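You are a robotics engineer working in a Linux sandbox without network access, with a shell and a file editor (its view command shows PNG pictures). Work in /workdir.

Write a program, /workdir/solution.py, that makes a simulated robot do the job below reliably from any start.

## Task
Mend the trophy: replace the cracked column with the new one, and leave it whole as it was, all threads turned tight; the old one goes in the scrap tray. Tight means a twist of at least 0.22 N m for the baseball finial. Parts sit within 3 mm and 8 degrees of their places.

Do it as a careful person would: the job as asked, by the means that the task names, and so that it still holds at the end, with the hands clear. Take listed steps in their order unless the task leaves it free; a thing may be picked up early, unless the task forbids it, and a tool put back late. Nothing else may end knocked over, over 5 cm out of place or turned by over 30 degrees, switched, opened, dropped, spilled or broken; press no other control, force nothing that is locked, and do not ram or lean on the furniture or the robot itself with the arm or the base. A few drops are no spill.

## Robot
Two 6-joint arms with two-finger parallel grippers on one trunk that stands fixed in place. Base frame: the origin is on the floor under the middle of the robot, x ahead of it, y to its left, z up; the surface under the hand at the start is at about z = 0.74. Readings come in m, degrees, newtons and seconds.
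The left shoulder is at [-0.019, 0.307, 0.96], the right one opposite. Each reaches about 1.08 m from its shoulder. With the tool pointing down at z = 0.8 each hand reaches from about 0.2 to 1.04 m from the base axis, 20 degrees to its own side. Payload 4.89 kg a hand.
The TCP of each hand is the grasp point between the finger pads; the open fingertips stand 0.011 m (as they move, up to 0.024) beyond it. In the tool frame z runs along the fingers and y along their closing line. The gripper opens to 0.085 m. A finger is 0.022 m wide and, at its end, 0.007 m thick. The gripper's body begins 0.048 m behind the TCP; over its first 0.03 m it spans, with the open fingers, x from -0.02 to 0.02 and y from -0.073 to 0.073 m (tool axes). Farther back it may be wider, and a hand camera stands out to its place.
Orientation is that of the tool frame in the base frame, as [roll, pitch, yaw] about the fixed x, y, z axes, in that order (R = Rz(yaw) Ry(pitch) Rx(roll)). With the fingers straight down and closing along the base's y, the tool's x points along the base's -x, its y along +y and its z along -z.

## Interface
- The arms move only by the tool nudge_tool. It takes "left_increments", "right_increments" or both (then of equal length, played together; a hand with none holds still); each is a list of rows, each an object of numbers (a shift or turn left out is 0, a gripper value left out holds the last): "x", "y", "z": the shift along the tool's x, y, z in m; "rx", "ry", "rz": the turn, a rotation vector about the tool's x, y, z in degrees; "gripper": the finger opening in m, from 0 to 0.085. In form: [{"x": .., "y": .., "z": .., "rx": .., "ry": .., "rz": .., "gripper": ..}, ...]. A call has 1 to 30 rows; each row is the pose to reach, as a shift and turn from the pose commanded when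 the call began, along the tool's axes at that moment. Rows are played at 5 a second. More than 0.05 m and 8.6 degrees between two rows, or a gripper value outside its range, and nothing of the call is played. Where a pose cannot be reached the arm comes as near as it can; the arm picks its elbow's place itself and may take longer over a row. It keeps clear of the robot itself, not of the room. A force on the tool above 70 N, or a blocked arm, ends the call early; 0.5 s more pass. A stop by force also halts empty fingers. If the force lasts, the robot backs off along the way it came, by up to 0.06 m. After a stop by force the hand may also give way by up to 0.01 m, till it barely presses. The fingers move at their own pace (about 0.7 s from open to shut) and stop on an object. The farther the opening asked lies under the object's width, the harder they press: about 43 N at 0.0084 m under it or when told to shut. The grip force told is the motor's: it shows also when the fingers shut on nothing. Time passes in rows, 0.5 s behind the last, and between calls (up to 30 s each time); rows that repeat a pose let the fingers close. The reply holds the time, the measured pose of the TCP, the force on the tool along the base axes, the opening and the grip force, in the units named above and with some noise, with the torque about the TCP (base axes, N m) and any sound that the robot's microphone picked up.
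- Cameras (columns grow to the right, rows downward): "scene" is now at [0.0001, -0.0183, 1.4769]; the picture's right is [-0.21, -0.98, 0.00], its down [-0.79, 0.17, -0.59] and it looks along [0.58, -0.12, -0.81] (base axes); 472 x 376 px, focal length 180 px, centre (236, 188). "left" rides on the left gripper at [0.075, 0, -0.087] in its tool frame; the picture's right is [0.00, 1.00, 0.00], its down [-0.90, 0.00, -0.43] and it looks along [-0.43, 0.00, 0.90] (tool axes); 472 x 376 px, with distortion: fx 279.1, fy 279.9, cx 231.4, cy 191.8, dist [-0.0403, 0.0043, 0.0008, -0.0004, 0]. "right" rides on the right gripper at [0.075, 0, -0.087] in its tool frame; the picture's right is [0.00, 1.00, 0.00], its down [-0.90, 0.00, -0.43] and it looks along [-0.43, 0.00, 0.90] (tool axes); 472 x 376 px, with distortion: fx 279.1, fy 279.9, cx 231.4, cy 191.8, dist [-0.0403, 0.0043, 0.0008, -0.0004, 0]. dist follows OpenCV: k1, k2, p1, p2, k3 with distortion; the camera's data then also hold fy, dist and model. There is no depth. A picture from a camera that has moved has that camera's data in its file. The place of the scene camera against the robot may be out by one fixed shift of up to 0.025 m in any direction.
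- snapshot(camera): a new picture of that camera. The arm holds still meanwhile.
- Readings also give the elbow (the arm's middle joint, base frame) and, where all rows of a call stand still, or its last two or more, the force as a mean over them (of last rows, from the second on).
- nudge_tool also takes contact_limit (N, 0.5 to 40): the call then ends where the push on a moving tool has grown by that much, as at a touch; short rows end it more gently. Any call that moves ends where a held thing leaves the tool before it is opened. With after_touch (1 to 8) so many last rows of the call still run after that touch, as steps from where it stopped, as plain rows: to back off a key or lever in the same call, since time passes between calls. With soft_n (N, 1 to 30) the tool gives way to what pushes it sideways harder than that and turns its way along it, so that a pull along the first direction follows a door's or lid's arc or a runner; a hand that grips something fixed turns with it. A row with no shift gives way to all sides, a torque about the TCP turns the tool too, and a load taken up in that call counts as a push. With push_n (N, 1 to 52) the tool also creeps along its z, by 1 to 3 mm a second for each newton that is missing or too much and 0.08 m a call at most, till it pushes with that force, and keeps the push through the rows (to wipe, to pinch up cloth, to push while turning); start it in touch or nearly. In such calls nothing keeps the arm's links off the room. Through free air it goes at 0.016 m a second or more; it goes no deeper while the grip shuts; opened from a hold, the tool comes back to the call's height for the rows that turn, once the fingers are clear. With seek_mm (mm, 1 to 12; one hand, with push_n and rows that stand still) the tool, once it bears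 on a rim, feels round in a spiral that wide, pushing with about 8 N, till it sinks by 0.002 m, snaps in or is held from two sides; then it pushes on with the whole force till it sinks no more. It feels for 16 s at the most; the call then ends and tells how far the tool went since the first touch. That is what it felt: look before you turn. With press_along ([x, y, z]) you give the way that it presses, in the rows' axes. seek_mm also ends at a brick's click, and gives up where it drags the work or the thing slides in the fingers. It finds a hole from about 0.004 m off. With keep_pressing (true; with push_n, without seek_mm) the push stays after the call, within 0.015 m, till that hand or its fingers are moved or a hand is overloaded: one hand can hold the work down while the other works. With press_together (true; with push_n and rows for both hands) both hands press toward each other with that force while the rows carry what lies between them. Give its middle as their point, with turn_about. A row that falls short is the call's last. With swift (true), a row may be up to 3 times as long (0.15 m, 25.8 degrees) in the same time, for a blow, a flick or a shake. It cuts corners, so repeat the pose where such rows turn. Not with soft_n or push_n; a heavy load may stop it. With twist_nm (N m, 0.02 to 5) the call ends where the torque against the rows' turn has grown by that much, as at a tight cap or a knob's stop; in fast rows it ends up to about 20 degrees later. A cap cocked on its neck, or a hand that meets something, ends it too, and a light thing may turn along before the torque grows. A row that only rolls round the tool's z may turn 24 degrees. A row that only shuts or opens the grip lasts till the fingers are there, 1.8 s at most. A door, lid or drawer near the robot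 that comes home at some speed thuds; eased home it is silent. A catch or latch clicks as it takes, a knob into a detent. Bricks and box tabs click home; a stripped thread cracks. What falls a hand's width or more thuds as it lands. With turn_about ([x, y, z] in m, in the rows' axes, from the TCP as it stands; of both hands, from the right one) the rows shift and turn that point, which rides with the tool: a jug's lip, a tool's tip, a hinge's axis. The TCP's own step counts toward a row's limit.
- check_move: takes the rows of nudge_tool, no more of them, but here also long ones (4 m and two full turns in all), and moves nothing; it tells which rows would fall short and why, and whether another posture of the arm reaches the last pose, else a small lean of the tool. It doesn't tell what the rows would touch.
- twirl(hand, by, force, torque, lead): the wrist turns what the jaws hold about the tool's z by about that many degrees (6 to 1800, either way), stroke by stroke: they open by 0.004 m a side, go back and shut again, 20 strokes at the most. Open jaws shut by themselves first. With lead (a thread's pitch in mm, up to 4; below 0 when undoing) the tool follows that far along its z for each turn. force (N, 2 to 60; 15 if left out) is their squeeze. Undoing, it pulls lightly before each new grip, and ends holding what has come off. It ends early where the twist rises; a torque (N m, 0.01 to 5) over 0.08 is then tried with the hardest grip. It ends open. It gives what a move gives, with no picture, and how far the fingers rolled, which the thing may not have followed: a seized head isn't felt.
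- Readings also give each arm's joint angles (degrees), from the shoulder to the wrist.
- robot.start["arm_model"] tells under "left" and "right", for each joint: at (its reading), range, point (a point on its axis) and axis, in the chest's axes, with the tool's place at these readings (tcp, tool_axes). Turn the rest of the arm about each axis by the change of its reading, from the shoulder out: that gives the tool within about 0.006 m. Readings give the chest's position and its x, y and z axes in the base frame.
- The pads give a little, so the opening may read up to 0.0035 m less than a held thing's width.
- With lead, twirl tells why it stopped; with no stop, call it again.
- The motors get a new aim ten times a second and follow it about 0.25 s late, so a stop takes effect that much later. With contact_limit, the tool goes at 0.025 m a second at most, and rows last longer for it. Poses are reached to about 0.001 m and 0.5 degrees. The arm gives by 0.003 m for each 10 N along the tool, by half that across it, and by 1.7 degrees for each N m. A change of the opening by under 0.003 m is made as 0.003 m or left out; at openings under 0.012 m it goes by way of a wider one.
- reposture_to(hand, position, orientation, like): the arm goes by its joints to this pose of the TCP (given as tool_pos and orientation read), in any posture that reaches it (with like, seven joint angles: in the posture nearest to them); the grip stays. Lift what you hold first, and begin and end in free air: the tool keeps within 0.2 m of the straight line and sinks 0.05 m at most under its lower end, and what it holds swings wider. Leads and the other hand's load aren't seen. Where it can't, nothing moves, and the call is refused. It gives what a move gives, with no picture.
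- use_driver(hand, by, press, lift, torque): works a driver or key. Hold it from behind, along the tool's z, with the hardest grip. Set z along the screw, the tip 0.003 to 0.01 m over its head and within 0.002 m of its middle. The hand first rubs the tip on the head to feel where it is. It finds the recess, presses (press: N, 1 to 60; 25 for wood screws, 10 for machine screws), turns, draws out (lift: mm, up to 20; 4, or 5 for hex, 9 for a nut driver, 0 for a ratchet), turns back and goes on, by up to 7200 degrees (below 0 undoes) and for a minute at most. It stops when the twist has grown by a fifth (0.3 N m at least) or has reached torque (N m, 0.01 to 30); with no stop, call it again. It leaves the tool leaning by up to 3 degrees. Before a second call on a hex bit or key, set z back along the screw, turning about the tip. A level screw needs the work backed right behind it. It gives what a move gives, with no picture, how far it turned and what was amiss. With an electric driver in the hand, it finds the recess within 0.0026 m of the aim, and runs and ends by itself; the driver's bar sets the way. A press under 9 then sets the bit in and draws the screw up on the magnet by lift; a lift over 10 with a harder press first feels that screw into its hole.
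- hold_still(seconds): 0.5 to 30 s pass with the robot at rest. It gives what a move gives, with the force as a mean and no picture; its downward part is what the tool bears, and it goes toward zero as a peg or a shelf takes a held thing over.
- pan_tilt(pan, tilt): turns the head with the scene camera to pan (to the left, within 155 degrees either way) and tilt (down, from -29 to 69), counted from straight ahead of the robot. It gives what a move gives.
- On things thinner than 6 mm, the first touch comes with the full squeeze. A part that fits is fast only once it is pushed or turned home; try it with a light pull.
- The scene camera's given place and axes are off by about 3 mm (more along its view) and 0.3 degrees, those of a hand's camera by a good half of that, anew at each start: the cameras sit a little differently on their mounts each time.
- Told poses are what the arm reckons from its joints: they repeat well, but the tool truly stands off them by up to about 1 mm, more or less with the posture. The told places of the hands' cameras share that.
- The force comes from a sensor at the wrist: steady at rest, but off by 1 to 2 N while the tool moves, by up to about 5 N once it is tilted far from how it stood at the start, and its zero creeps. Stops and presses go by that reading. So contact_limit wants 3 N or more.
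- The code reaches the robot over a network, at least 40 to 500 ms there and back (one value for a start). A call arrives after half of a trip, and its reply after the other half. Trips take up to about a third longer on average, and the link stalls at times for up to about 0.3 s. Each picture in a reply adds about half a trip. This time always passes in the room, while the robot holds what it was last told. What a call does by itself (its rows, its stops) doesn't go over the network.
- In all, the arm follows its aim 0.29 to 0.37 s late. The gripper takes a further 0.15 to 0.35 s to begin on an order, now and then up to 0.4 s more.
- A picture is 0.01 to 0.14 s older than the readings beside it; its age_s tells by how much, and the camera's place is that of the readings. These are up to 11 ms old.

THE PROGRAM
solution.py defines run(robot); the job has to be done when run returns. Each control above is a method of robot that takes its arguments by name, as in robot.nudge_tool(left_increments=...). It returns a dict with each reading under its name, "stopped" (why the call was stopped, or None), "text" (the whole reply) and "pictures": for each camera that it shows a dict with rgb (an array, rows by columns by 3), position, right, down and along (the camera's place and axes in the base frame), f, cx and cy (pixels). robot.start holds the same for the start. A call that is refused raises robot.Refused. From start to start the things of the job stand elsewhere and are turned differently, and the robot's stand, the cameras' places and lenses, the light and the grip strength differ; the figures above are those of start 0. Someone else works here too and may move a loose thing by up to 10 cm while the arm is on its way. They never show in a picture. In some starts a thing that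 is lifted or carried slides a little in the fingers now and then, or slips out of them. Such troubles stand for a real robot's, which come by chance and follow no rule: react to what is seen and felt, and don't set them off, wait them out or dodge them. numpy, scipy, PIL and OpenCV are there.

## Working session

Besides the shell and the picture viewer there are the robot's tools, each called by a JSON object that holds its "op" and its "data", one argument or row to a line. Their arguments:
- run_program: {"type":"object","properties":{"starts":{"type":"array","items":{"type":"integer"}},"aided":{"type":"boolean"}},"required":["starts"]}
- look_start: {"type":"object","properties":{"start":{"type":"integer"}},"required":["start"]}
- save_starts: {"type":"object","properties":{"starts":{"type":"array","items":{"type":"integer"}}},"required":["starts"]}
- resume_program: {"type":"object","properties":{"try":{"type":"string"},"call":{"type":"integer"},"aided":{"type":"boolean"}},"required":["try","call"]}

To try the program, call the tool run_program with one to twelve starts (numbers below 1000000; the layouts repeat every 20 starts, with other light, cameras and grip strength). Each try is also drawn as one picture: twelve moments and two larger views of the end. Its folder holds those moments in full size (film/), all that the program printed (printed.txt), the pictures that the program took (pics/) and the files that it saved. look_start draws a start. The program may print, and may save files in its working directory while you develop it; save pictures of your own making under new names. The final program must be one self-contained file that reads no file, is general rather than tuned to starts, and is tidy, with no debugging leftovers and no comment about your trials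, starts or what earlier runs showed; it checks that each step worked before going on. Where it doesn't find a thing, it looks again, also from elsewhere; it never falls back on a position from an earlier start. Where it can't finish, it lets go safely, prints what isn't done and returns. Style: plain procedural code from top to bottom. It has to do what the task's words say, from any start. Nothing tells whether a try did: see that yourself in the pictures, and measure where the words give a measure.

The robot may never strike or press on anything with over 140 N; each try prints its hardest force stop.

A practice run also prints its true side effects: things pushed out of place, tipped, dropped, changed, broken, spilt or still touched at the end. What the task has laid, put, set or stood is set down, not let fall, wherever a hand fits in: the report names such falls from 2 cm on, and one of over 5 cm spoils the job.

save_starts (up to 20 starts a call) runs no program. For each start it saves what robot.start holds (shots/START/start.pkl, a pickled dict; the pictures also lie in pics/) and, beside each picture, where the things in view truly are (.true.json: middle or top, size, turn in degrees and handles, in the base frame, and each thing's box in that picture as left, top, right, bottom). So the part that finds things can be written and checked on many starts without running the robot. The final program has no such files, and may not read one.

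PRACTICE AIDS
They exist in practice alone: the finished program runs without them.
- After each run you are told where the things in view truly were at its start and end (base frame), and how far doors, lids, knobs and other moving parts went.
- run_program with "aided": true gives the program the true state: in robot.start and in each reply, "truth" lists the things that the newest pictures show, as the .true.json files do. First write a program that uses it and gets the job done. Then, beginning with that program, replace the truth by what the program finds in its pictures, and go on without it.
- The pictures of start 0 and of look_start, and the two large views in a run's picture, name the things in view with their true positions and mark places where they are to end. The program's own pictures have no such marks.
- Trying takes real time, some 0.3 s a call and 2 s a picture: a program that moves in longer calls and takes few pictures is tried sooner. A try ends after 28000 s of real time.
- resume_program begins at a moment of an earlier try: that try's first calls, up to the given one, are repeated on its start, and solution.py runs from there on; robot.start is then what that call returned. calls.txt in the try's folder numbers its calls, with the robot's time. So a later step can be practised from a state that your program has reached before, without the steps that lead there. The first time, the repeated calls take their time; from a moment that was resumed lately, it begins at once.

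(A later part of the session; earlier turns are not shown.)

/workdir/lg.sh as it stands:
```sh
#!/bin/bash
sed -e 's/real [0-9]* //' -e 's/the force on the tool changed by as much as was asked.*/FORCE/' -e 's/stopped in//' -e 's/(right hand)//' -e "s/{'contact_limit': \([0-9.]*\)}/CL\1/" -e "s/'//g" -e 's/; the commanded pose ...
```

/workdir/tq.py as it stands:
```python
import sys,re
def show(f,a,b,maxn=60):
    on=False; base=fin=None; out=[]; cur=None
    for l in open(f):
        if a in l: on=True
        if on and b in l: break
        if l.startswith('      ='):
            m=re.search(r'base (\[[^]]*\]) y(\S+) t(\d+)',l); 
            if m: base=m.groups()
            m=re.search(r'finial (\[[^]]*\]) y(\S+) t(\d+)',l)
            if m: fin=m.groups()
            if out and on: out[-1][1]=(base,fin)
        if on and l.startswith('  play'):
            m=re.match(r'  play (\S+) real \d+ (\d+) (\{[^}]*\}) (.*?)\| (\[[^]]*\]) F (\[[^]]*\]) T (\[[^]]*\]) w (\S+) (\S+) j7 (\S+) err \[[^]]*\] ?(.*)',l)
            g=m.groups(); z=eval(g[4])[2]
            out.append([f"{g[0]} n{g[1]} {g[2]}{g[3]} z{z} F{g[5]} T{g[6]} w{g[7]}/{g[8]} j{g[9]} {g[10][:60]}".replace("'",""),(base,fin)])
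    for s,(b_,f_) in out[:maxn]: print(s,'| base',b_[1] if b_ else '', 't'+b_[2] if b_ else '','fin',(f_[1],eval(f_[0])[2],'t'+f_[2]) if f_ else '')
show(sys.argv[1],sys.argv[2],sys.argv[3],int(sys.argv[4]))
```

```bash
cd /workdir; sed -i 's/{g\[2\]}{g\[3\]} z/{g[2][:40]}{g[3][:32]} z/' tq.py; for i in 6 0; do echo == $i; python3 tq.py runs/008_start$i/log.txt "LOOK 001" "LOOK 002" 44 | tail -n +4 | sed -e 's/w0.03[0-9]*\///' | cut -c1-175; done; grep -h "^      |" runs/008_start6/log.txt | sort | uniq -c | sort -rn | head -5
```

```text
== 6
15.4 n2 {gripper: 0.023}  z0.9821 F[0.3, -1.09, 0.91] T[0.01, 0.07, 0.03] 41.6 j-159.8  | base -135.0 t0 fin ('-135.0', 0.971, 't0')
16.9 n3 {}{push_n: 15}  z0.982 F[-1.84, -3.87, 12.35] T[-0.06, 0.12, 0.03] 41.8 j-159.8  | base -135.0 t0 fin ('-135.0', 0.971, 't0')
18.2 n2 {}  z0.982 F[-2.08, -2.55, 14.86] T[0.04, 0.03, 0.04] 41.9 j-159.8  | base -135.0 t0 fin ('-135.0', 0.971, 't0')
19.5 n2 {}  z0.982 F[-2.95, -5.31, 14.93] T[-0.02, 0.0, 0.03] 41.8 j-159.8  | base -135.0 t0 fin ('-135.0', 0.971, 't0')
20.6 n1 {z: 0.0, rz: 8.0}{push_n: 15}  z0.982 F[-2.4, -3.1, 14.7] T[-0.03, 0.08, 0.4] 41.9 j-152.9  | base -135.0 t0 fin ('-142.0', 0.971, 't0')
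21.9 n2 {}  z0.982 F[-2.34, -2.84, 14.74] T[-0.03, 0.06, 0.28] 41.6 j-152.7  | base -135.0 t0 fin ('-142.0', 0.971, 't0')
23.0 n1 {z: 0.0, rz: 8.0}{push_n: 15}  z0.982 F[-3.3, -5.9, 14.4] T[0.0, 0.01, 0.58] 41.3 j-145.2  | base -136.0 t0 fin ('-150.0', 0.971, 't0')
24.3 n2 {}  z0.982 F[-2.53, -4.5, 14.45] T[0.03, 0.14, 0.38] 41.6 j-144.9  | base -136.0 t0 fin ('-150.0', 0.971, 't0')
25.4 n1 {z: 0.0, rz: 8.0}{push_n: 15}  z0.9814 F[-1.2, -2.1, 13.6] T[-0.05, 0.06, 0.58] 41.4 j-137.1  | base -136.0 t0 fin ('-154.0', 0.971, 't0')
26.7 n2 {}  z0.9814 F[-1.34, -2.07, 13.46] T[-0.16, 0.06, 0.46] 41.8 j-136.7  | base -136.0 t0 fin ('-154.0', 0.971, 't0')
27.8 n1 {z: 0.0, rz: 8.0}{push_n: 15}  z0.9802 F[-1.4, -3.9, 12.4] T[0.04, 0.05, 0.32] 42.3 j-128.9  | base -136.0 t0 fin ('-155.0', 0.971, 't0')
29.1 n2 {}  z0.9802 F[-1.71, -4.67, 12.57] T[-0.07, 0.11, 0.25] 41.9 j-128.6  | base -136.0 t0 fin ('-155.0', 0.971, 't0')
30.2 n1 {z: 0.0, rz: 8.0}{push_n: 15}  z0.9793 F[-2.9, -5.8, 11.8] T[0.05, 0.09, 0.44] 41.0 j-121.2  | base -137.0 t0 fin ('-156.0', 0.971, 't0')
31.5 n2 {}  z0.9793 F[-2.99, -5.57, 11.8] T[0.04, 0.09, 0.34] 41.1 j-120.9  | base -137.0 t0 fin ('-156.0', 0.971, 't0')
32.6 n1 {z: 0.0, rz: 8.0}{push_n: 15}  z0.9783 F[-3.3, -2.8, 12.3] T[0.18, 0.05, 0.57] 41.2 j-113.4  | base -138.0 t0 fin ('-157.0', 0.971, 't0')
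33.9 n2 {}  z0.9783 F[-3.66, -3.26, 12.7] T[0.2, 0.04, 0.41] 40.4 j-113.1  | base -138.0 t0 fin ('-158.0', 0.971, 't0')
35.0 n1 {z: 0.0, rz: 8.0}{push_n: 15}  z0.9778 F[-4.2, -4.2, 14.0] T[0.27, -0.07, 0.51] 41.3 j-105.1  | base -138.0 t0 fin ('-158.0', 0.971, 't0')
36.5 n2 {}  z0.9778 F[-4.1, -4.21, 13.73] T[0.25, -0.04, 0.37] 41.0 j-104.8  | base -139.0 t0 fin ('-158.0', 0.971, 't0')
37.5 n1 {z: 0.0, rz: 8.0}{push_n: 15}  z0.9767 F[-3.1, -5.3, 11.9] T[0.08, 0.0, 0.41] 40.9 j-96.9  | base -139.0 t0 fin ('-159.0', 0.971, 't0')
38.8 n2 {}  z0.9767 F[-3.12, -5.43, 12.17] T[0.06, 0.0, 0.32] 40.9 j-96.6  | base -139.0 t0 fin ('-159.0', 0.971, 't0')
39.9 n1 {z: 0.0, rz: 8.0}{push_n: 15}  z0.9758 F[-2.5, 0.3, 11.6] T[0.06, 0.11, 0.73] 41.8 j-89.3  | base -142.0 t0 fin ('-162.0', 0.971, 't0')
41.3 n2 {}  z0.9758 F[-2.68, 0.34, 11.69] T[0.01, 0.08, 0.54] 40.9 j-88.9  | base -142.0 t0 fin ('-163.0', 0.971, 't0')
42.4 n1 {z: 0.0, rz: 8.0}{push_n: 15}  z0.975 F[-3.7, -3.2, 12.0] T[0.08, 0.1, 0.58] 42.8 j-81.3  | base -142.0 t0 fin ('-164.0', 0.971, 't0')
43.7 n2 {}  z0.975 F[-3.69, -2.71, 12.41] T[0.0, 0.27, 0.39] 43.1 j-80.8  | base -142.0 t0 fin ('-165.0', 0.971, 't0')
44.8 n1 {z: 0.0, rz: 8.0}{push_n: 15}  z0.974 F[-5.1, -3.1, 12.9] T[0.1, 0.1, 0.4] 41.4 j-73.1  | base -142.0 t0 fin ('-165.0', 0.971, 't0')
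46.1 n2 {}  z0.974 F[-5.39, -2.8, 13.03] T[0.08, 0.04, 0.3] 41.7 j-72.9  | base -142.0 t0 fin ('-165.0', 0.971, 't0')
47.2 n1 {z: 0.0, rz: 8.0}{push_n: 15}  z0.9732 F[-6.2, 0.3, 12.7] T[-0.01, 0.18, 0.45] 40.5 j-65.0  | base -143.0 t0 fin ('-166.0', 0.971, 't0')
48.6 n2 {}  z0.9732 F[-5.75, 0.69, 12.59] T[-0.01, 0.14, 0.37] 40.0 j-64.7  | base -143.0 t0 fin ('-166.0', 0.971, 't0')
49.8 n1 {z: 0.0, rz: 8.0}{push_n: 15}  z0.9725 F[-6.9, 0.2, 13.6] T[-0.02, 0.49, 0.56] 40.1 j-57.5  | base -144.0 t0 fin ('-167.0', 0.971, 't0')
51.0 n2 {}  z0.9725 F[-7.15, 0.01, 13.63] T[0.01, 0.49, 0.44] 40.3 j-57.2  | base -144.0 t0 fin ('-167.0', 0.971, 't0')
52.2 n1 {z: 0.0, rz: 8.0}{push_n: 15}  z0.9724 F[-6.7, 1.8, 12.3] T[0.14, 0.52, 0.48] 39.6 j-49.2  | base -146.0 t0 fin ('-170.0', 0.971, 't0')
53.5 n2 {}  z0.9724 F[-6.92, 2.0, 12.58] T[0.12, 0.49, 0.38] 39.8 j-49.0  | base -146.0 t0 fin ('-170.0', 0.971, 't0')
54.7 n1 {z: 0.0, rz: 8.0}{push_n: 15}  z0.9717 F[-6.1, 2.5, 12.8] T[0.18, 0.33, 0.41] 41.9 j-40.7  | base -148.0 t1 fin ('-172.0', 0.971, 't1')
56.0 n2 {}  z0.9716 F[-5.98, 2.5, 12.72] T[0.21, 0.34, 0.34] 42.1 j-40.6  | base -148.0 t1 fin ('-172.0', 0.971, 't1')
57.3 n1 {z: 0.0, rz: 8.0}{push_n: 15}  z0.9701 F[-2.1, 4.4, 10.9] T[0.07, 0.21, 0.43] 42.7 j-32.9  | base -151.0 t1 fin ('-175.0', 0.971, 't1')
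58.6 n2 {}  z0.97 F[-1.06, 4.73, 10.55] T[0.11, 0.12, 0.35] 42.8 j-32.5  | base -151.0 t0 fin ('-175.0', 0.971, 't0')
59.7 n1 {z: 0.0, rz: 8.0}{push_n: 15}  z0.9697 F[4.4, -2.0, 11.5] T[0.06, 0.08, 0.51] 43.1 j-24.9  | base -157.0 t0 fin ('178.0', 0.971, 't0')
61.0 n2 {}  z0.9697 F[4.17, -1.99, 11.45] T[0.09, 0.07, 0.4] 42.8 j-24.7  | base -157.0 t0 fin ('178.0', 0.971, 't0')
62.1 n1 {z: 0.0, rz: 8.0}{push_n: 15}  z0.9682 F[2.3, -0.1, 10.4] T[0.13, 0.17, 0.48] 42.7 j-17.3  | base -157.0 t0 fin ('178.0', 0.971, 't0')
63.4 n2 {}  z0.9682 F[2.77, -0.09, 10.37] T[0.16, 0.16, 0.37] 42.4 j-17.0  | base -158.0 t0 fin ('178.0', 0.971, 't0')
64.5 n1 {z: 0.0, rz: 8.0}{push_n: 15}  z0.9667 F[1.0, 1.6, 10.3] T[0.11, 0.07, 0.16] 42.9 j-8.3  | base -158.0 t0 fin ('175.0', 0.971, 't0')
== 0
14.9 n2 {gripper: 0.023}  z0.9824 F[-0.01, 0.12, 1.18] T[-0.45, -0.12, 0.09] 38.9 j-159.9  | base -67.0 t0 fin ('-67.0', 0.971, 't0')
16.2 n2 {z: 0.005}  z0.9823 F[-1.5, -0.7, 11.9] T[0.23, 0.12, -0.06] 39.0 j-159.8  | base -67.0 t0 fin ('-67.0', 0.971, 't0')
17.5 n2 {}  z0.9823 F[-2.3, -0.22, 12.57] T[-0.44, 0.03, -0.03] 38.5 j-159.8  | base -67.0 t0 fin ('-67.0', 0.971, 't0')
18.9 n2 {}  z0.9822 F[-2.56, -0.3, 12.58] T[-0.47, -0.03, -0.01] 38.9 j-159.8  | base -67.0 t0 fin ('-67.0', 0.971, 't0')
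19.9 n1 {z: 0.0, rz: 8.0}  z0.9822 F[-3.3, -1.4, 12.6] T[0.03, -0.07, 0.38] 38.8 j-152.5  | base -67.0 t0 fin ('-74.0', 0.971, 't0')
21.2 n2 {}  z0.9822 F[-3.45, -1.23, 12.61] T[-0.28, -0.11, 0.25] 38.4 j-152.3  | base -67.0 t0 fin ('-74.0', 0.971, 't0')
22.3 n1 {z: 0.0, rz: 8.0}  z0.982 F[-2.5, -1.7, 12.3] T[0.0, 0.04, 0.46] 39.4 j-145.1  | base -67.0 t0 fin ('-80.0', 0.971, 't0')
23.6 n2 {}  z0.982 F[-2.7, -1.66, 12.15] T[-0.15, -0.03, 0.27] 39.2 j-144.7  | base -67.0 t0 fin ('-80.0', 0.971, 't0')
24.7 n1 {z: 0.0, rz: 8.0}  z0.9815 F[-3.2, -1.2, 10.4] T[-0.09, -0.11, 0.66] 39.8 j-137.3  | base -67.0 t0 fin ('-85.0', 0.971, 't0')
25.9 n2 {}  z0.9815 F[-2.7, -1.11, 9.91] T[-0.2, -0.05, 0.56] 39.8 j-136.9  | base -67.0 t0 fin ('-86.0', 0.971, 't0')
27.1 n1 {z: 0.0, rz: 8.0}  z0.9812 F[-1.2, -2.0, 9.0] T[-0.05, 0.01, 0.77] 40.3 j-129.5  | base -67.0 t0 fin ('-90.0', 0.971, 't0')
28.4 n2 {}  z0.9812 F[-1.46, -2.09, 9.09] T[-0.01, 0.01, 0.54] 39.9 j-129.1  | base -67.0 t0 fin ('-90.0', 0.971, 't0')
29.6 n1 {z: 0.0, rz: 8.0}  z0.9808 F[-1.0, -5.0, 9.6] T[0.02, -0.12, 0.29] 41.3 j-121.0  | base -67.0 t0 fin ('-91.0', 0.971, 't0')
30.8 n2 {}  z0.9808 F[-1.47, -4.57, 10.03] T[-0.02, -0.13, 0.3] 40.8 j-120.6  | base -67.0 t0 fin ('-91.0', 0.971, 't0')
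31.9 n1 {z: 0.0, rz: 8.0}  z0.9806 F[-3.2, -2.9, 8.2] T[-0.12, 0.01, 0.32] 40.2 j-112.8  | base -69.0 t0 fin ('-92.0', 0.971, 't0')
33.1 n2 {}  z0.9806 F[-2.79, -2.98, 8.06] T[-0.09, 0.08, 0.25] 39.8 j-112.6  | base -69.0 t0 fin ('-92.0', 0.971, 't0')
34.2 n1 {z: 0.0, rz: 8.0}  z0.9802 F[-3.9, -4.2, 8.3] T[-0.01, -0.11, 0.51] 38.3 j-105.0  | base -69.0 t0 fin ('-93.0', 0.971, 't0')
35.5 n2 {}  z0.9801 F[-4.04, -4.14, 8.21] T[0.0, -0.12, 0.36] 38.1 j-104.7  | base -69.0 t0 fin ('-93.0', 0.971, 't0')
36.6 n1 {z: 0.0, rz: 8.0}  z0.9799 F[-2.9, -1.5, 8.0] T[0.01, -0.06, 0.59] 38.3 j-97.3  | base -70.0 t0 fin ('-94.0', 0.971, 't0')
37.9 n2 {}  z0.9799 F[-3.17, -1.48, 8.01] T[0.07, -0.06, 0.46] 38.2 j-97.0  | base -70.0 t0 fin ('-94.0', 0.971, 't0')
39.0 n1 {z: 0.0, rz: 8.0}  z0.9794 F[-1.9, 3.8, 5.8] T[0.18, -0.23, 0.21] 37.9 j-88.4  | base -73.0 t0 fin ('-98.0', 0.971, 't0')
40.3 n2 {}  z0.9794 F[-2.03, 3.87, 6.08] T[0.27, -0.27, 0.2] 38.4 j-88.3  | base -73.0 t0 fin ('-98.0', 0.971, 't0')
41.4 n1 {z: 0.0, rz: 8.0}  z0.979 F[-3.4, -3.5, 6.0] T[0.14, -0.19, 0.48] 38.1 j-81.1  | base -78.0 t0 fin ('-103.0', 0.971, 't0')
42.6 n2 {}  z0.979 F[-3.27, -3.69, 5.42] T[0.15, -0.21, 0.37] 38.1 j-80.8  | base -78.0 t0 fin ('-103.0', 0.971, 't0')
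43.7 n1 {z: 0.0, rz: 8.0}  z0.9789 F[-3.2, 0.6, 8.3] T[0.26, 0.13, 0.6] 38.5 j-73.4  | base -81.0 t0 fin ('-106.0', 0.971, 't0')
45.0 n2 {}  z0.9789 F[-2.11, 1.98, 5.56] T[0.21, -0.13, 0.3] 38.5 j-72.8  | base -81.0 t0 fin ('-106.0', 0.971, 't0')
46.0 n1 {z: 0.0, rz: 8.0}  z0.9784 F[-0.7, -0.1, 5.7] T[0.02, -0.22, 0.71] 39.3 j-65.6  | base -85.0 t0 fin ('-110.0', 0.971, 't0')
47.4 n2 {}  z0.9784 F[-0.75, -0.15, 5.75] T[0.16, -0.11, 0.41] 39.0 j-65.3  | base -85.0 t0 fin ('-111.0', 0.971, 't0')
48.5 n1 {z: 0.0, rz: 8.0}  z0.9781 F[-0.6, -0.6, 3.4] T[-0.04, -0.24, 0.61] 39.5 j-57.4  | base -91.0 t0 fin ('-117.0', 0.971, 't0')
49.7 n2 {}  z0.978 F[-0.34, -0.2, 3.4] T[-0.21, -0.56, 0.41] 39.8 j-56.9  | base -91.0 t0 fin ('-117.0', 0.971, 't0')
50.8 n1 {z: 0.0, rz: 8.0}  z0.9778 F[1.3, -0.2, 2.2] T[-0.07, -0.23, 0.47] 40.5 j-49.0  | base -97.0 t0 fin ('-123.0', 0.971, 't0')
52.1 n2 {}  z0.9778 F[-0.21, -0.55, 3.59] T[0.15, -0.02, 0.43] 40.3 j-48.8  | base -97.0 t0 fin ('-123.0', 0.971, 't0')
53.2 n1 {z: 0.0, rz: 8.0}  z0.9775 F[-0.1, -0.9, 2.4] T[-0.04, -0.29, 0.56] 40.3 j-41.2  | base -102.0 t0 fin ('-129.0', 0.971, 't0')
54.5 n2 {}  z0.9775 F[-0.22, -0.37, 2.75] T[-0.21, -0.34, 0.49] 40.5 j-40.9  | base -102.0 t0 fin ('-129.0', 0.971, 't0')
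55.6 n1 {z: 0.0, rz: 8.0}  z0.9773 F[0.3, -0.6, 0.6] T[-0.19, -0.19, 0.49] 40.2 j-32.7  | base -108.0 t0 fin ('-135.0', 0.971, 't0')
56.9 n2 {}  z0.9773 F[0.1, -0.94, 0.5] T[0.14, -0.05, 0.17] 40.4 j-32.4  | base -108.0 t0 fin ('-135.0', 0.971, 't0')
58.0 n1 {z: 0.0, rz: 8.0}  z0.9772 F[-1.1, -1.9, -0.6] T[0.01, -0.18, 0.32] 40.3 j-24.7  | base -114.0 t0 fin ('-141.0', 0.971, 't0')
59.4 n2 {}  z0.9772 F[0.0, -0.93, 0.07] T[-0.01, 0.03, 0.22] 40.3 j-24.3  | base -114.0 t0 fin ('-141.0', 0.971, 't0')
60.5 n1 {z: 0.0, rz: 8.0}  z0.977 F[-0.5, -0.9, -0.2] T[-0.09, -0.19, 0.45] 39.7 j-16.7  | base -118.0 t0 fin ('-145.0', 0.971, 't0')
61.8 n2 {}  z0.977 F[-0.1, -1.03, 0.0] T[0.36, 0.05, 0.16] 40.3 j-16.3  | base -119.0 t0 fin ('-146.0', 0.971, 't0')
62.8 n1 {z: 0.0, rz: 8.0}  z0.9768 F[-1.9, -1.1, 0.0] T[0.09, -0.1, 0.39] 38.5 j-8.6  | base -121.0 t0 fin ('-149.0', 0.971, 't0')
```

```bash
cd /workdir && for i in 3 7; do echo == $i; python3 tq.py runs/008_start$i/log.txt "LOOK 001" "LOOK 002" 17 | tail -n +4 | sed -e 's/w0.03[0-9]*\///' | cut -c1-185; python3 tq.py runs/008_start$i/log.txt "LOOK 002" "LOOK 003" 100 | grep -v "gripper\|n1 {x\|n1 {y\|n1 {z" | sed -e 's/w0.03[0-9]*\///' -e 's/STOP stopped in row//' -e 's/(right hand)//' | cut -c1-215; done
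```

```text
== 3
15.0 n1 {x: -0.0004, y: -0.0003, z: 0.0005  z0.9814 F[0.8, 0.1, 0.6] T[-0.02, 0.13, 0.01] w0.0603/0.2 j165.2  | base -98.0 t0 fin ('-98.0', 0.971, 't0')
17.1 n2 {gripper: 0.023}  z0.9816 F[0.71, 0.14, 0.97] T[0.34, 0.34, -0.12] 40.2 j165.2  | base -98.0 t0 fin ('-98.0', 0.971, 't0')
18.7 n3 {}{push_n: 15}  z0.9815 F[-1.56, -1.21, 12.5] T[0.17, 0.24, 0.04] 40.5 j165.1  | base -98.0 t0 fin ('-98.0', 0.971, 't0')
20.0 n2 {}  z0.9815 F[-2.09, -1.5, 14.96] T[0.19, 0.26, -0.1] 40.5 j165.1  | base -98.0 t0 fin ('-98.0', 0.971, 't0')
21.4 n2 {}  z0.9814 F[-2.01, -1.46, 14.78] T[-0.1, 0.02, 0.01] 40.2 j165.1  | base -98.0 t0 fin ('-98.0', 0.971, 't0')
22.5 n1 {rz: -8.0}{push_n: 15}  z0.9814 F[-1.7, -2.4, 14.8] T[0.23, 0.26, -0.11] 40.8 j157.2  | base -98.0 t0 fin ('-90.0', 0.971, 't0')
23.9 n2 {}  z0.9814 F[-1.85, -2.44, 14.91] T[0.18, 0.25, -0.06] 40.8 j157.2  | base -98.0 t0 fin ('-90.0', 0.971, 't0')
25.2 n1 {rz: -8.0}{push_n: 15}  z0.9814 F[-2.4, -0.7, 14.9] T[-0.13, 0.12, -0.07] 40.6 j149.1  | base -98.0 t0 fin ('-82.0', 0.971, 't0')
26.6 n2 {}  z0.9814 F[-2.56, -0.72, 14.84] T[-0.09, 0.11, -0.06] 40.1 j149.1  | base -98.0 t0 fin ('-82.0', 0.971, 't0')
27.7 n1 {rz: -8.0}{push_n: 15}  z0.9814 F[-1.7, -1.4, 15.3] T[-0.04, 0.23, -0.06] 40.2 j141.3  | base -98.0 t0 fin ('-74.0', 0.971, 't0')
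29.0 n2 {}  z0.9814 F[-1.87, -1.47, 15.21] T[-0.03, 0.19, -0.04] 40.6 j141.2  | base -98.0 t0 fin ('-74.0', 0.971, 't0')
30.2 n1 {rz: -8.0}{push_n: 15}  z0.9814 F[-2.2, -1.5, 14.7] T[-0.04, 0.16, -0.04] 40.9 j133.0  | base -98.0 t0 fin ('-66.0', 0.971, 't0')
31.5 n2 {}  z0.9814 F[-2.23, -1.59, 14.52] T[-0.02, 0.16, -0.02] 39.8 j132.9  | base -98.0 t0 fin ('-66.0', 0.971, 't0')
35.5 n13 {z: -0.0011, rz: -298.0}{push_n: 15}  z0.9825 F[-2.2, 1.3, 15.0] T[0.17, 0.08, -0.03] 40.5 j-164.8  | base -98.0 t0 fin ('-128.0', 0.972, 't0')
112.4 n2 {}  z1.0104 F[0.22, 0.09, -1.49] T[-0.01, 0.05, -0.02] 41.8 j-164.8  | base -98.0 t0 fin ('53.0', 0.999, 't0')
115.6 n15 {x: 0.0001, y: 0.0001, z: 0.03}{contact_limit: 3}  z0.9904 F[0.1, 0.9, 1.6] T[-0.12, 0.03, 0.0] 42.5 j-164.9  12 : the force on the tool c | base -98.0 t0 fin ('53.0', 0.979, 't0')
117.0 n2 {}  z0.9904 F[0.19, 0.83, 1.12] T[-0.12, 0.04, -0.03] 41.9 j-164.8  | base -98.0 t0 fin ('53.0', 0.979, 't0')
118.3 n2 {}{push_n: 5}  z0.9904 F[-0.12, 0.65, 2.89] T[-0.09, 0.04, -0.01] 43.1 j-164.8  | base -98.0 t0 fin ('53.0', 0.979, 't0')
122.6 n15 {rz: 330.0}{twist_nm: 0.2, push_n: 5}  z0.9892 F[0.7, 0.1, 4.5] T[-0.05, 0.1, 0.04] 42.3 j165.2  | base -98.0 t0 fin ('83.0', 0.977, 't0')
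123.9 n2 {}  z0.9892 F[0.65, 0.05, 4.44] T[-0.02, 0.1, -0.01] 42.2 j165.2  | base -98.0 t0 fin ('83.0', 0.977, 't0')
125.2 n2 {}  z0.9892 F[0.66, 0.04, 4.44] T[-0.02, 0.13, -0.02] 42.1 j165.3  | base -98.0 t0 fin ('83.0', 0.977, 't0')
126.6 n2 {z: -0.0013}  z0.9892 F[1.0, 0.2, 1.5] T[-0.03, 0.11, -0.03] 42.7 j165.0  | base -98.0 t0 fin ('83.0', 0.977, 't0')
132.1 n15 {rz: -330.0}  z0.9896 F[-0.2, 0.2, 0.7] T[-0.04, -0.03, 0.0] w0.0462/0.1 j-164.9  | base -98.0 t0 fin ('83.0', 0.977, 't0')
135.2 n2 {}{push_n: 5}  z0.9897 F[-0.69, -0.37, 4.46] T[-0.08, 0.02, 0.01] 43.1 j-164.8  | base -98.0 t0 fin ('83.0', 0.977, 't0')
139.5 n15 {rz: 330.0}{twist_nm: 0.2, push_n: 5}  z0.9887 F[1.1, 0.1, 3.6] T[-0.06, 0.1, 0.05] 42.3 j165.1  | base -98.0 t0 fin ('113.0', 0.976, 't0')
140.9 n2 {}  z0.9887 F[0.84, 0.19, 3.68] T[-0.04, 0.09, 0.05] 42.3 j165.3  | base -98.0 t0 fin ('113.0', 0.976, 't0')
142.2 n2 {}  z0.9887 F[0.84, 0.2, 3.68] T[-0.06, 0.06, 0.05] 42.7 j165.3  | base -98.0 t0 fin ('113.0', 0.976, 't0')
143.6 n2 {z: -0.0011}  z0.9887 F[0.9, 0.4, 0.9] T[-0.04, 0.08, -0.03] 42.6 j165.2  | base -98.0 t0 fin ('113.0', 0.976, 't0')
149.1 n15 {rz: -330.2}  z0.9886 F[-0.4, 0.5, 0.3] T[-0.08, -0.06, -0.01] w0.0455/0.1 j-165.1  | base -98.0 t0 fin ('113.0', 0.976, 't0')
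152.3 n2 {}{push_n: 5}  z0.9887 F[-0.5, -1.29, 4.26] T[-0.01, 0.02, 0.0] 42.7 j-165.0  | base -98.0 t0 fin ('113.0', 0.976, 't0')
156.6 n15 {rz: 330.0}{twist_nm: 0.2, push_n: 5}  z0.9872 F[-0.4, -1.0, 6.0] T[-0.08, 0.02, 0.03] 41.8 j164.8  | base -98.0 t0 fin ('143.0', 0.975, 't0')
157.9 n2 {}  z0.9872 F[-0.51, -0.55, 5.79] T[-0.1, -0.02, 0.03] 42.3 j165.0  | base -98.0 t0 fin ('143.0', 0.975, 't0')
159.3 n2 {}  z0.9872 F[-0.49, -0.66, 5.82] T[-0.08, 0.05, 0.03] 42.0 j165.0  | base -98.0 t0 fin ('143.0', 0.975, 't0')
160.6 n2 {z: -0.0017}  z0.9872 F[0.1, 0.2, 0.8] T[-0.03, -0.01, -0.05] 42.0 j164.9  | base -98.0 t0 fin ('143.0', 0.975, 't0')
166.1 n15 {rz: -329.8}  z0.9874 F[-0.2, 0.2, 0.9] T[-0.03, -0.02, -0.01] w0.0462/0.1 j-165.0  | base -98.0 t0 fin ('143.0', 0.975, 't0')
169.4 n2 {}{push_n: 5}  z0.9875 F[-0.55, -0.17, 4.26] T[-0.04, 0.01, -0.04] 39.7 j-164.8  | base -98.0 t0 fin ('143.0', 0.975, 't0')
173.7 n15 {rz: 330.0}{twist_nm: 0.2, push_n: 5}  z0.9866 F[-0.6, 0.4, 3.5] T[-0.1, 0.02, 0.02] 39.7 j165.2  | base -98.0 t0 fin ('173.0', 0.974, 't0')
175.0 n2 {}  z0.9866 F[-0.41, 0.39, 3.33] T[-0.1, -0.02, -0.03] 39.7 j165.4  | base -98.0 t0 fin ('173.0', 0.974, 't0')
176.3 n2 {}  z0.9866 F[-0.43, 0.35, 3.29] T[-0.06, -0.01, -0.05] 39.6 j165.4  | base -98.0 t0 fin ('173.0', 0.974, 't0')
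177.7 n2 {z: -0.001}  z0.9866 F[-0.4, 0.3, 3.3] T[-0.08, 0.0, -0.04] 39.5 j165.4  | base -98.0 t0 fin ('173.0', 0.974, 't0')
183.2 n15 {rz: -329.9}  z0.9863 F[-0.2, 0.2, 0.4] T[-0.04, -0.03, -0.01] w0.0455/0.0 j-165.0  | base -98.0 t0 fin ('173.0', 0.974, 't0')
186.5 n2 {}{push_n: 5}  z0.9864 F[-0.87, -0.56, 4.24] T[-0.11, 0.01, 0.0] 41.3 j-164.9  | base -98.0 t0 fin ('173.0', 0.974, 't0')
190.7 n15 {rz: 330.0}{twist_nm: 0.2, push_n: 5}  z0.9853 F[-0.6, -1.1, 5.6] T[0.03, 0.09, 0.03] 41.9 j165.2  | base -98.0 t0 fin ('-157.0', 0.973, 't0')
192.1 n2 {}  z0.9853 F[-0.59, -1.02, 5.64] T[0.03, 0.09, 0.0] 42.4 j165.5  | base -98.0 t0 fin ('-157.0', 0.973, 't0')
193.4 n2 {}  z0.9853 F[-0.65, -0.93, 5.58] T[0.0, 0.06, 0.01] 42.1 j165.5  | base -98.0 t0 fin ('-157.0', 0.973, 't0')
194.8 n2 {z: -0.0017}  z0.9853 F[0.4, -0.3, 0.5] T[0.05, 0.04, -0.04] 41.9 j165.4  | base -98.0 t0 fin ('-157.0', 0.973, 't0')
200.2 n15 {rz: -330.3}  z0.9854 F[0.3, -0.5, 0.0] T[0.07, 0.06, 0.0] w0.0462/0.2 j-165.3  | base -98.0 t0 fin ('-157.0', 0.973, 't0')
203.5 n2 {}{push_n: 5}  z0.9855 F[-0.67, -1.16, 5.26] T[0.02, 0.1, -0.01] 37.8 j-165.1  | base -98.0 t0 fin ('-157.0', 0.973, 't0')
207.8 n15 {rz: 330.0}{twist_nm: 0.2, push_n: 5}  z0.9844 F[0.0, 0.0, 3.4] T[-0.03, 0.09, 0.03] 37.8 j165.0  | base -98.0 t0 fin ('-127.0', 0.972, 't0')
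209.2 n2 {}  z0.9844 F[0.06, 0.12, 3.33] T[-0.02, 0.09, -0.02] 37.6 j165.0  | base -98.0 t0 fin ('-127.0', 0.972, 't0')
210.5 n2 {}  z0.9844 F[0.1, 0.04, 3.28] T[-0.02, 0.11, 0.0] 37.7 j165.0  | base -98.0 t0 fin ('-127.0', 0.972, 't0')
211.8 n2 {z: -0.001}  z0.9844 F[0.7, 0.5, 0.5] T[-0.04, 0.08, 0.03] 37.6 j165.0  | base -98.0 t0 fin ('-127.0', 0.972, 't0')
217.5 n15 {rz: -330.0}  z0.9838 F[0.4, 0.5, 0.7] T[-0.06, 0.07, 0.0] w0.0462/0.1 j-165.0  | base -98.0 t0 fin ('-127.0', 0.972, 't0')
220.8 n2 {}{push_n: 15}  z0.9839 F[-1.8, -1.45, 11.84] T[-0.05, 0.08, -0.03] 40.0 j-165.3  | base -98.0 t0 fin ('-127.0', 0.972, 't0')
225.2 n28 {rz: 330.0}{twist_nm: 0.15, push_n: 15} z0.9825 F[0.8, 0.3, 1.1] T[-0.33, 0.03, -0.12] 39.4 j22.9  18 : the torque grew by the  | base -98.0 t0 fin ('48.0', 0.971, 't0')
226.6 n2 {}  z0.9825 F[1.96, -0.08, 0.74] T[0.2, 0.09, -0.07] 39.5 j22.7  | base -98.0 t0 fin ('48.0', 0.971, 't0')
227.9 n2 {}  z0.9825 F[2.09, 0.21, 0.28] T[0.26, 0.17, -0.11] 40.4 j22.8  | base -98.0 t0 fin ('48.0', 0.971, 't0')
229.0 n1 {rz: 8.0}{push_n: 15}  z0.9822 F[-0.9, -0.9, 11.6] T[-0.18, 0.08, 0.28] 39.1 j30.2  | base -98.0 t0 fin ('42.0', 0.971, 't0')
230.4 n2 {}  z0.9822 F[-0.75, -0.67, 11.49] T[-0.1, 0.14, 0.14] 39.4 j30.4  | base -98.0 t0 fin ('42.0', 0.971, 't0')
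231.5 n1 {rz: 8.0}{push_n: 15}  z0.9819 F[-2.4, -1.2, 14.0] T[-0.24, -0.09, 0.38] 39.3 j37.9  | base -98.0 t0 fin ('37.0', 0.971, 't0')
232.9 n2 {}  z0.9819 F[-2.26, -0.6, 13.87] T[-0.26, -0.08, 0.31] 38.7 j38.1  | base -98.0 t0 fin ('37.0', 0.971, 't0')
234.0 n1 {rz: 8.0}{push_n: 15}  z0.9815 F[-0.7, -1.1, 12.2] T[-0.23, 0.08, 0.51] 39.5 j45.9  | base -98.0 t0 fin ('32.0', 0.971, 't0')
235.4 n2 {}  z0.9814 F[-1.29, -1.1, 12.41] T[-0.26, 0.05, 0.4] 38.5 j46.1  | base -98.0 t0 fin ('31.0', 0.971, 't0')
236.5 n1 {rz: 8.0}{push_n: 15}  z0.9807 F[-1.6, -1.5, 13.7] T[-0.27, 0.12, 0.45] 39.8 j53.6  | base -98.0 t0 fin ('29.0', 0.971, 't0')
237.8 n2 {}  z0.9807 F[-1.31, -1.19, 13.31] T[-0.25, 0.12, 0.36] 38.9 j53.8  | base -98.0 t0 fin ('29.0', 0.971, 't0')
239.0 n1 {rz: 8.0}{push_n: 15}  z0.9794 F[-1.1, 0.4, 11.9] T[-0.3, 0.2, 0.32] 38.9 j61.9  | base -98.0 t0 fin ('29.0', 0.971, 't0')
240.3 n2 {}  z0.9794 F[-0.99, -0.04, 12.0] T[-0.23, 0.18, 0.21] 39.1 j62.0  | base -98.0 t0 fin ('29.0', 0.971, 't0')
241.5 n1 {rz: 8.0}{push_n: 15}  z0.9782 F[-1.1, -1.2, 10.9] T[-0.06, 0.17, 0.6] 39.4 j69.4  | base -98.0 t0 fin ('28.0', 0.971, 't0')
242.8 n2 {}  z0.9782 F[-1.33, -1.45, 11.13] T[-0.18, 0.14, 0.46] 39.2 j69.7  | base -98.0 t0 fin ('28.0', 0.971, 't0')
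244.2 n2 {z: -0.0033}  z0.9782 F[1.8, -0.4, 2.2] T[-0.15, 0.17, 0.36] 39.2 j69.9  | base -98.0 t0 fin ('28.0', 0.971, 't0')
247.1 n2 {x: -0.0006, y: 0.0002, z: -0.06}  z1.0371 F[0.4, 0.4, 0.0] T[-0.07, 0.07, 0.01] w0.0462/0.1 j70.5  | base -98.0 t0 fin ('28.0', 0.971, 't0')
== 7
14.8 n2 {gripper: 0.023}  z0.9819 F[-0.52, 1.02, -0.3] T[-0.09, -0.04, -0.01] 36.7 j165.1  | base -56.0 t0 fin ('-56.0', 0.971, 't0')
16.0 n2 {z: 0.005}  z0.9818 F[-3.9, 1.8, 12.7] T[-0.09, 0.06, -0.03] 36.8 j165.2  | base -56.0 t0 fin ('-56.0', 0.971, 't0')
17.1 n2 {}  z0.9818 F[-3.52, 1.92, 12.01] T[-0.45, -0.1, 0.16] 36.6 j165.4  | base -56.0 t0 fin ('-56.0', 0.971, 't0')
18.3 n2 {}  z0.9817 F[-3.58, 2.17, 11.86] T[-0.36, -0.04, 0.09] 36.7 j165.4  | base -56.0 t0 fin ('-56.0', 0.971, 't0')
19.3 n1 {rz: -8.0}  z0.9811 F[-0.8, 2.7, 8.8] T[-0.22, 0.17, -0.5] 37.1 j158.4  | base -56.0 t0 fin ('-55.0', 0.971, 't0')
20.4 n2 {}  z0.9811 F[-0.65, 2.58, 8.78] T[-0.17, 0.17, -0.4] 37.0 j158.1  | base -56.0 t0 fin ('-55.0', 0.971, 't0')
21.4 n1 {rz: -8.0}  z0.9803 F[-0.3, -0.1, 9.1] T[0.0, -0.02, -0.6] 36.0 j150.3  | base -56.0 t0 fin ('-55.0', 0.971, 't0')
22.5 n2 {}  z0.9803 F[0.0, -0.05, 8.22] T[0.17, 0.0, -0.52] 36.5 j150.0  | base -56.0 t0 fin ('-55.0', 0.971, 't0')
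23.5 n1 {rz: -8.0}  z0.9799 F[1.0, 0.6, 6.6] T[0.02, 0.11, -0.75] 37.8 j142.7  | base -53.0 t0 fin ('-51.0', 0.971, 't0')
24.7 n2 {}  z0.9798 F[0.93, 0.46, 6.76] T[0.22, 0.21, -0.51] 37.7 j142.3  | base -53.0 t0 fin ('-51.0', 0.971, 't0')
25.6 n1 {rz: -8.0}  z0.9794 F[0.7, -0.4, 7.0] T[0.12, 0.1, -0.71] 38.3 j134.4  | base -49.0 t0 fin ('-47.0', 0.971, 't0')
26.8 n2 {}  z0.9793 F[0.64, -0.37, 6.87] T[-0.19, -0.1, -0.29] 38.6 j133.9  | base -49.0 t0 fin ('-47.0', 0.971, 't0')
30.2 n13 {z: -0.0011, rz: -298.0}  z0.9757 F[0.5, -2.4, -1.3] T[-0.35, 0.01, 0.02] 35.4 j-164.8  | base 167.0 t1 fin ('170.0', 0.971, 't1')
31.4 n2 {}  z0.9757 F[1.08, -2.76, -0.87] T[-0.35, -0.01, 0.06] 35.5 j-165.0  | base 168.0 t1 fin ('170.0', 0.971, 't0')
104.0 n2 {}  z1.0098 F[0.72, 0.08, -13.19] T[-0.06, 0.04, 0.0] 39.2 j-165.2  | base -61.0 t1 fin ('-57.0', 0.993, 't1')
107.2 n15 {x: 0.0001, y: 0.0001, z: 0.03}{contact_limit: 3}  z0.9889 F[0.3, -0.2, -13.0] T[0.0, 0.01, 0.02] 38.7 j-165.2  13 : the force on the tool c | base -61.0 t1 fin ('-57.0', 0.972, 't1')
108.3 n2 {}  z0.9891 F[0.29, -0.28, -12.97] T[-0.01, 0.0, 0.03] 39.2 j-165.2  | base -61.0 t1 fin ('-57.0', 0.972, 't1')
109.5 n2 {z: 0.0015}  z0.9887 F[1.0, -1.1, -8.6] T[0.07, 0.03, 0.02] 39.4 j-165.3  | base -61.0 t1 fin ('-57.0', 0.972, 't1')
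113.2 n15 {z: 0.0011, rz: 330.0}{twist_nm: 0.2}  z0.9885 F[-2.0, -0.2, -6.2] T[0.1, 0.17, 0.05] 38.1 j164.9  | base -25.0 t0 fin ('-21.0', 0.971, 't0')
114.4 n2 {}  z0.9886 F[-1.82, -0.13, -6.83] T[0.03, 0.12, 0.01] 38.5 j164.8  | base -25.0 t0 fin ('-21.0', 0.971, 't0')
115.6 n2 {}  z0.9886 F[-1.74, -0.1, -6.9] T[0.11, 0.12, 0.03] 38.2 j164.8  | base -25.0 t0 fin ('-21.0', 0.971, 't0')
116.7 n2 {z: 0.0021}  z0.9885 F[-3.0, -0.3, -1.7] T[0.09, 0.1, 0.03] 38.4 j164.8  | base -25.0 t0 fin ('-21.0', 0.971, 't0')
122.3 n15 {rz: -329.8}  z0.9844 F[-0.6, -1.9, -0.3] T[-0.01, 0.06, 0.02] w0.0468/1.1 j-164.9  | base -24.0 t0 fin ('-19.0', 0.971, 't0')
126.2 n2 {z: 0.0015}  z0.9851 F[-1.6, -2.6, 5.4] T[0.07, 0.1, 0.02] 40.1 j-164.9  | base -24.0 t2 fin ('-19.0', 0.972, 't2')
127.0 n15 {z: 0.0011, rz: 330.0}{twist_nm: 0.2}  z0.9844 F[0.0, -1.6, 0.5] T[0.05, -0.08, -0.09] 40.0 j-164.4  2 : the torque grew by the a | base -24.0 t1 fin ('-20.0', 0.972, 't1')
128.2 n2 {}  z0.9844 F[1.97, -2.35, 0.1] T[0.3, -0.01, -0.04] 39.7 j-164.9  | base -24.0 t1 fin ('-19.0', 0.972, 't1')
129.3 n2 {}  z0.9844 F[2.08, -2.35, 0.1] T[0.26, -0.05, -0.05] 40.0 j-164.9  | base -24.0 t1 fin ('-19.0', 0.972, 't1')
130.5 n2 {z: 0.0045}  z0.9843 F[-2.2, -2.5, 10.5] T[0.32, 0.03, -0.03] 39.6 j-165.0  | base -24.0 t1 fin ('-19.0', 0.971, 't1')
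131.4 n1 {rz: 8.0}  z0.9845 F[-0.2, -4.0, 9.9] T[-0.16, 0.1, 0.51] 39.2 j-157.6  | base -25.0 t1 fin ('-20.0', 0.972, 't1')
132.6 n2 {}  z0.9845 F[-0.49, -4.01, 9.87] T[-0.12, 0.11, 0.39] 39.1 j-157.4  | base -25.0 t1 fin ('-21.0', 0.972, 't1')
133.6 n1 {rz: 8.0}  z0.984 F[-4.6, 0.5, 9.6] T[0.32, 0.13, 0.18] 37.7 j-149.5  | base -28.0 t1 fin ('-24.0', 0.972, 't1')
134.7 n2 {}  z0.9839 F[-4.83, 0.49, 10.14] T[0.33, 0.15, 0.12] 38.3 j-149.3  | base -28.0 t1 fin ('-24.0', 0.972, 't1')
135.7 n1 {rz: 8.0}  z0.9837 F[-0.6, 6.6, 6.0] T[0.31, -0.33, 0.13] 38.1 j-141.4  | base -36.0 t1 fin ('-32.0', 0.972, 't1')
136.8 n2 {}  z0.9836 F[-0.71, 6.5, 6.33] T[0.29, -0.31, 0.08] 37.7 j-141.1  | base -36.0 t0 fin ('-32.0', 0.971, 't0')
138.0 n1 {rz: 8.0}  z0.983 F[0.5, -1.9, 4.3] T[0.1, -0.23, 0.45] 37.8 j-133.5  | base -43.0 t0 fin ('-39.0', 0.971, 't0')
139.2 n2 {}  z0.983 F[0.96, -2.28, 4.32] T[0.12, 0.03, 0.3] 38.5 j-133.2  | base -43.0 t0 fin ('-39.0', 0.971, 't0')
140.1 n1 {rz: 8.0}  z0.9826 F[-1.1, -1.6, 5.0] T[0.18, 0.09, 0.63] 37.8 j-126.3  | base -47.0 t0 fin ('-44.0', 0.971, 't0')
141.3 n2 {}  z0.9826 F[-1.25, -1.25, 5.08] T[0.11, 0.11, 0.53] 37.9 j-126.0  | base -48.0 t0 fin ('-44.0', 0.971, 't0')
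142.4 n2 {z: -0.0015}  z0.9827 F[-0.2, -1.6, 2.7] T[0.08, 0.06, 0.48] 37.8 j-125.8  | base -48.0 t0 fin ('-44.0', 0.971, 't0')
144.7 n2 {x: -0.0002, y: -0.0002, z: -0.06}  z1.0422 F[0.3, 0.2, -0.2] T[-0.03, 0.06, 0.01] w0.0465/0.0 j-124.8  | base -48.0 t0 fin ('-44.0', 0.971, 't0')
```

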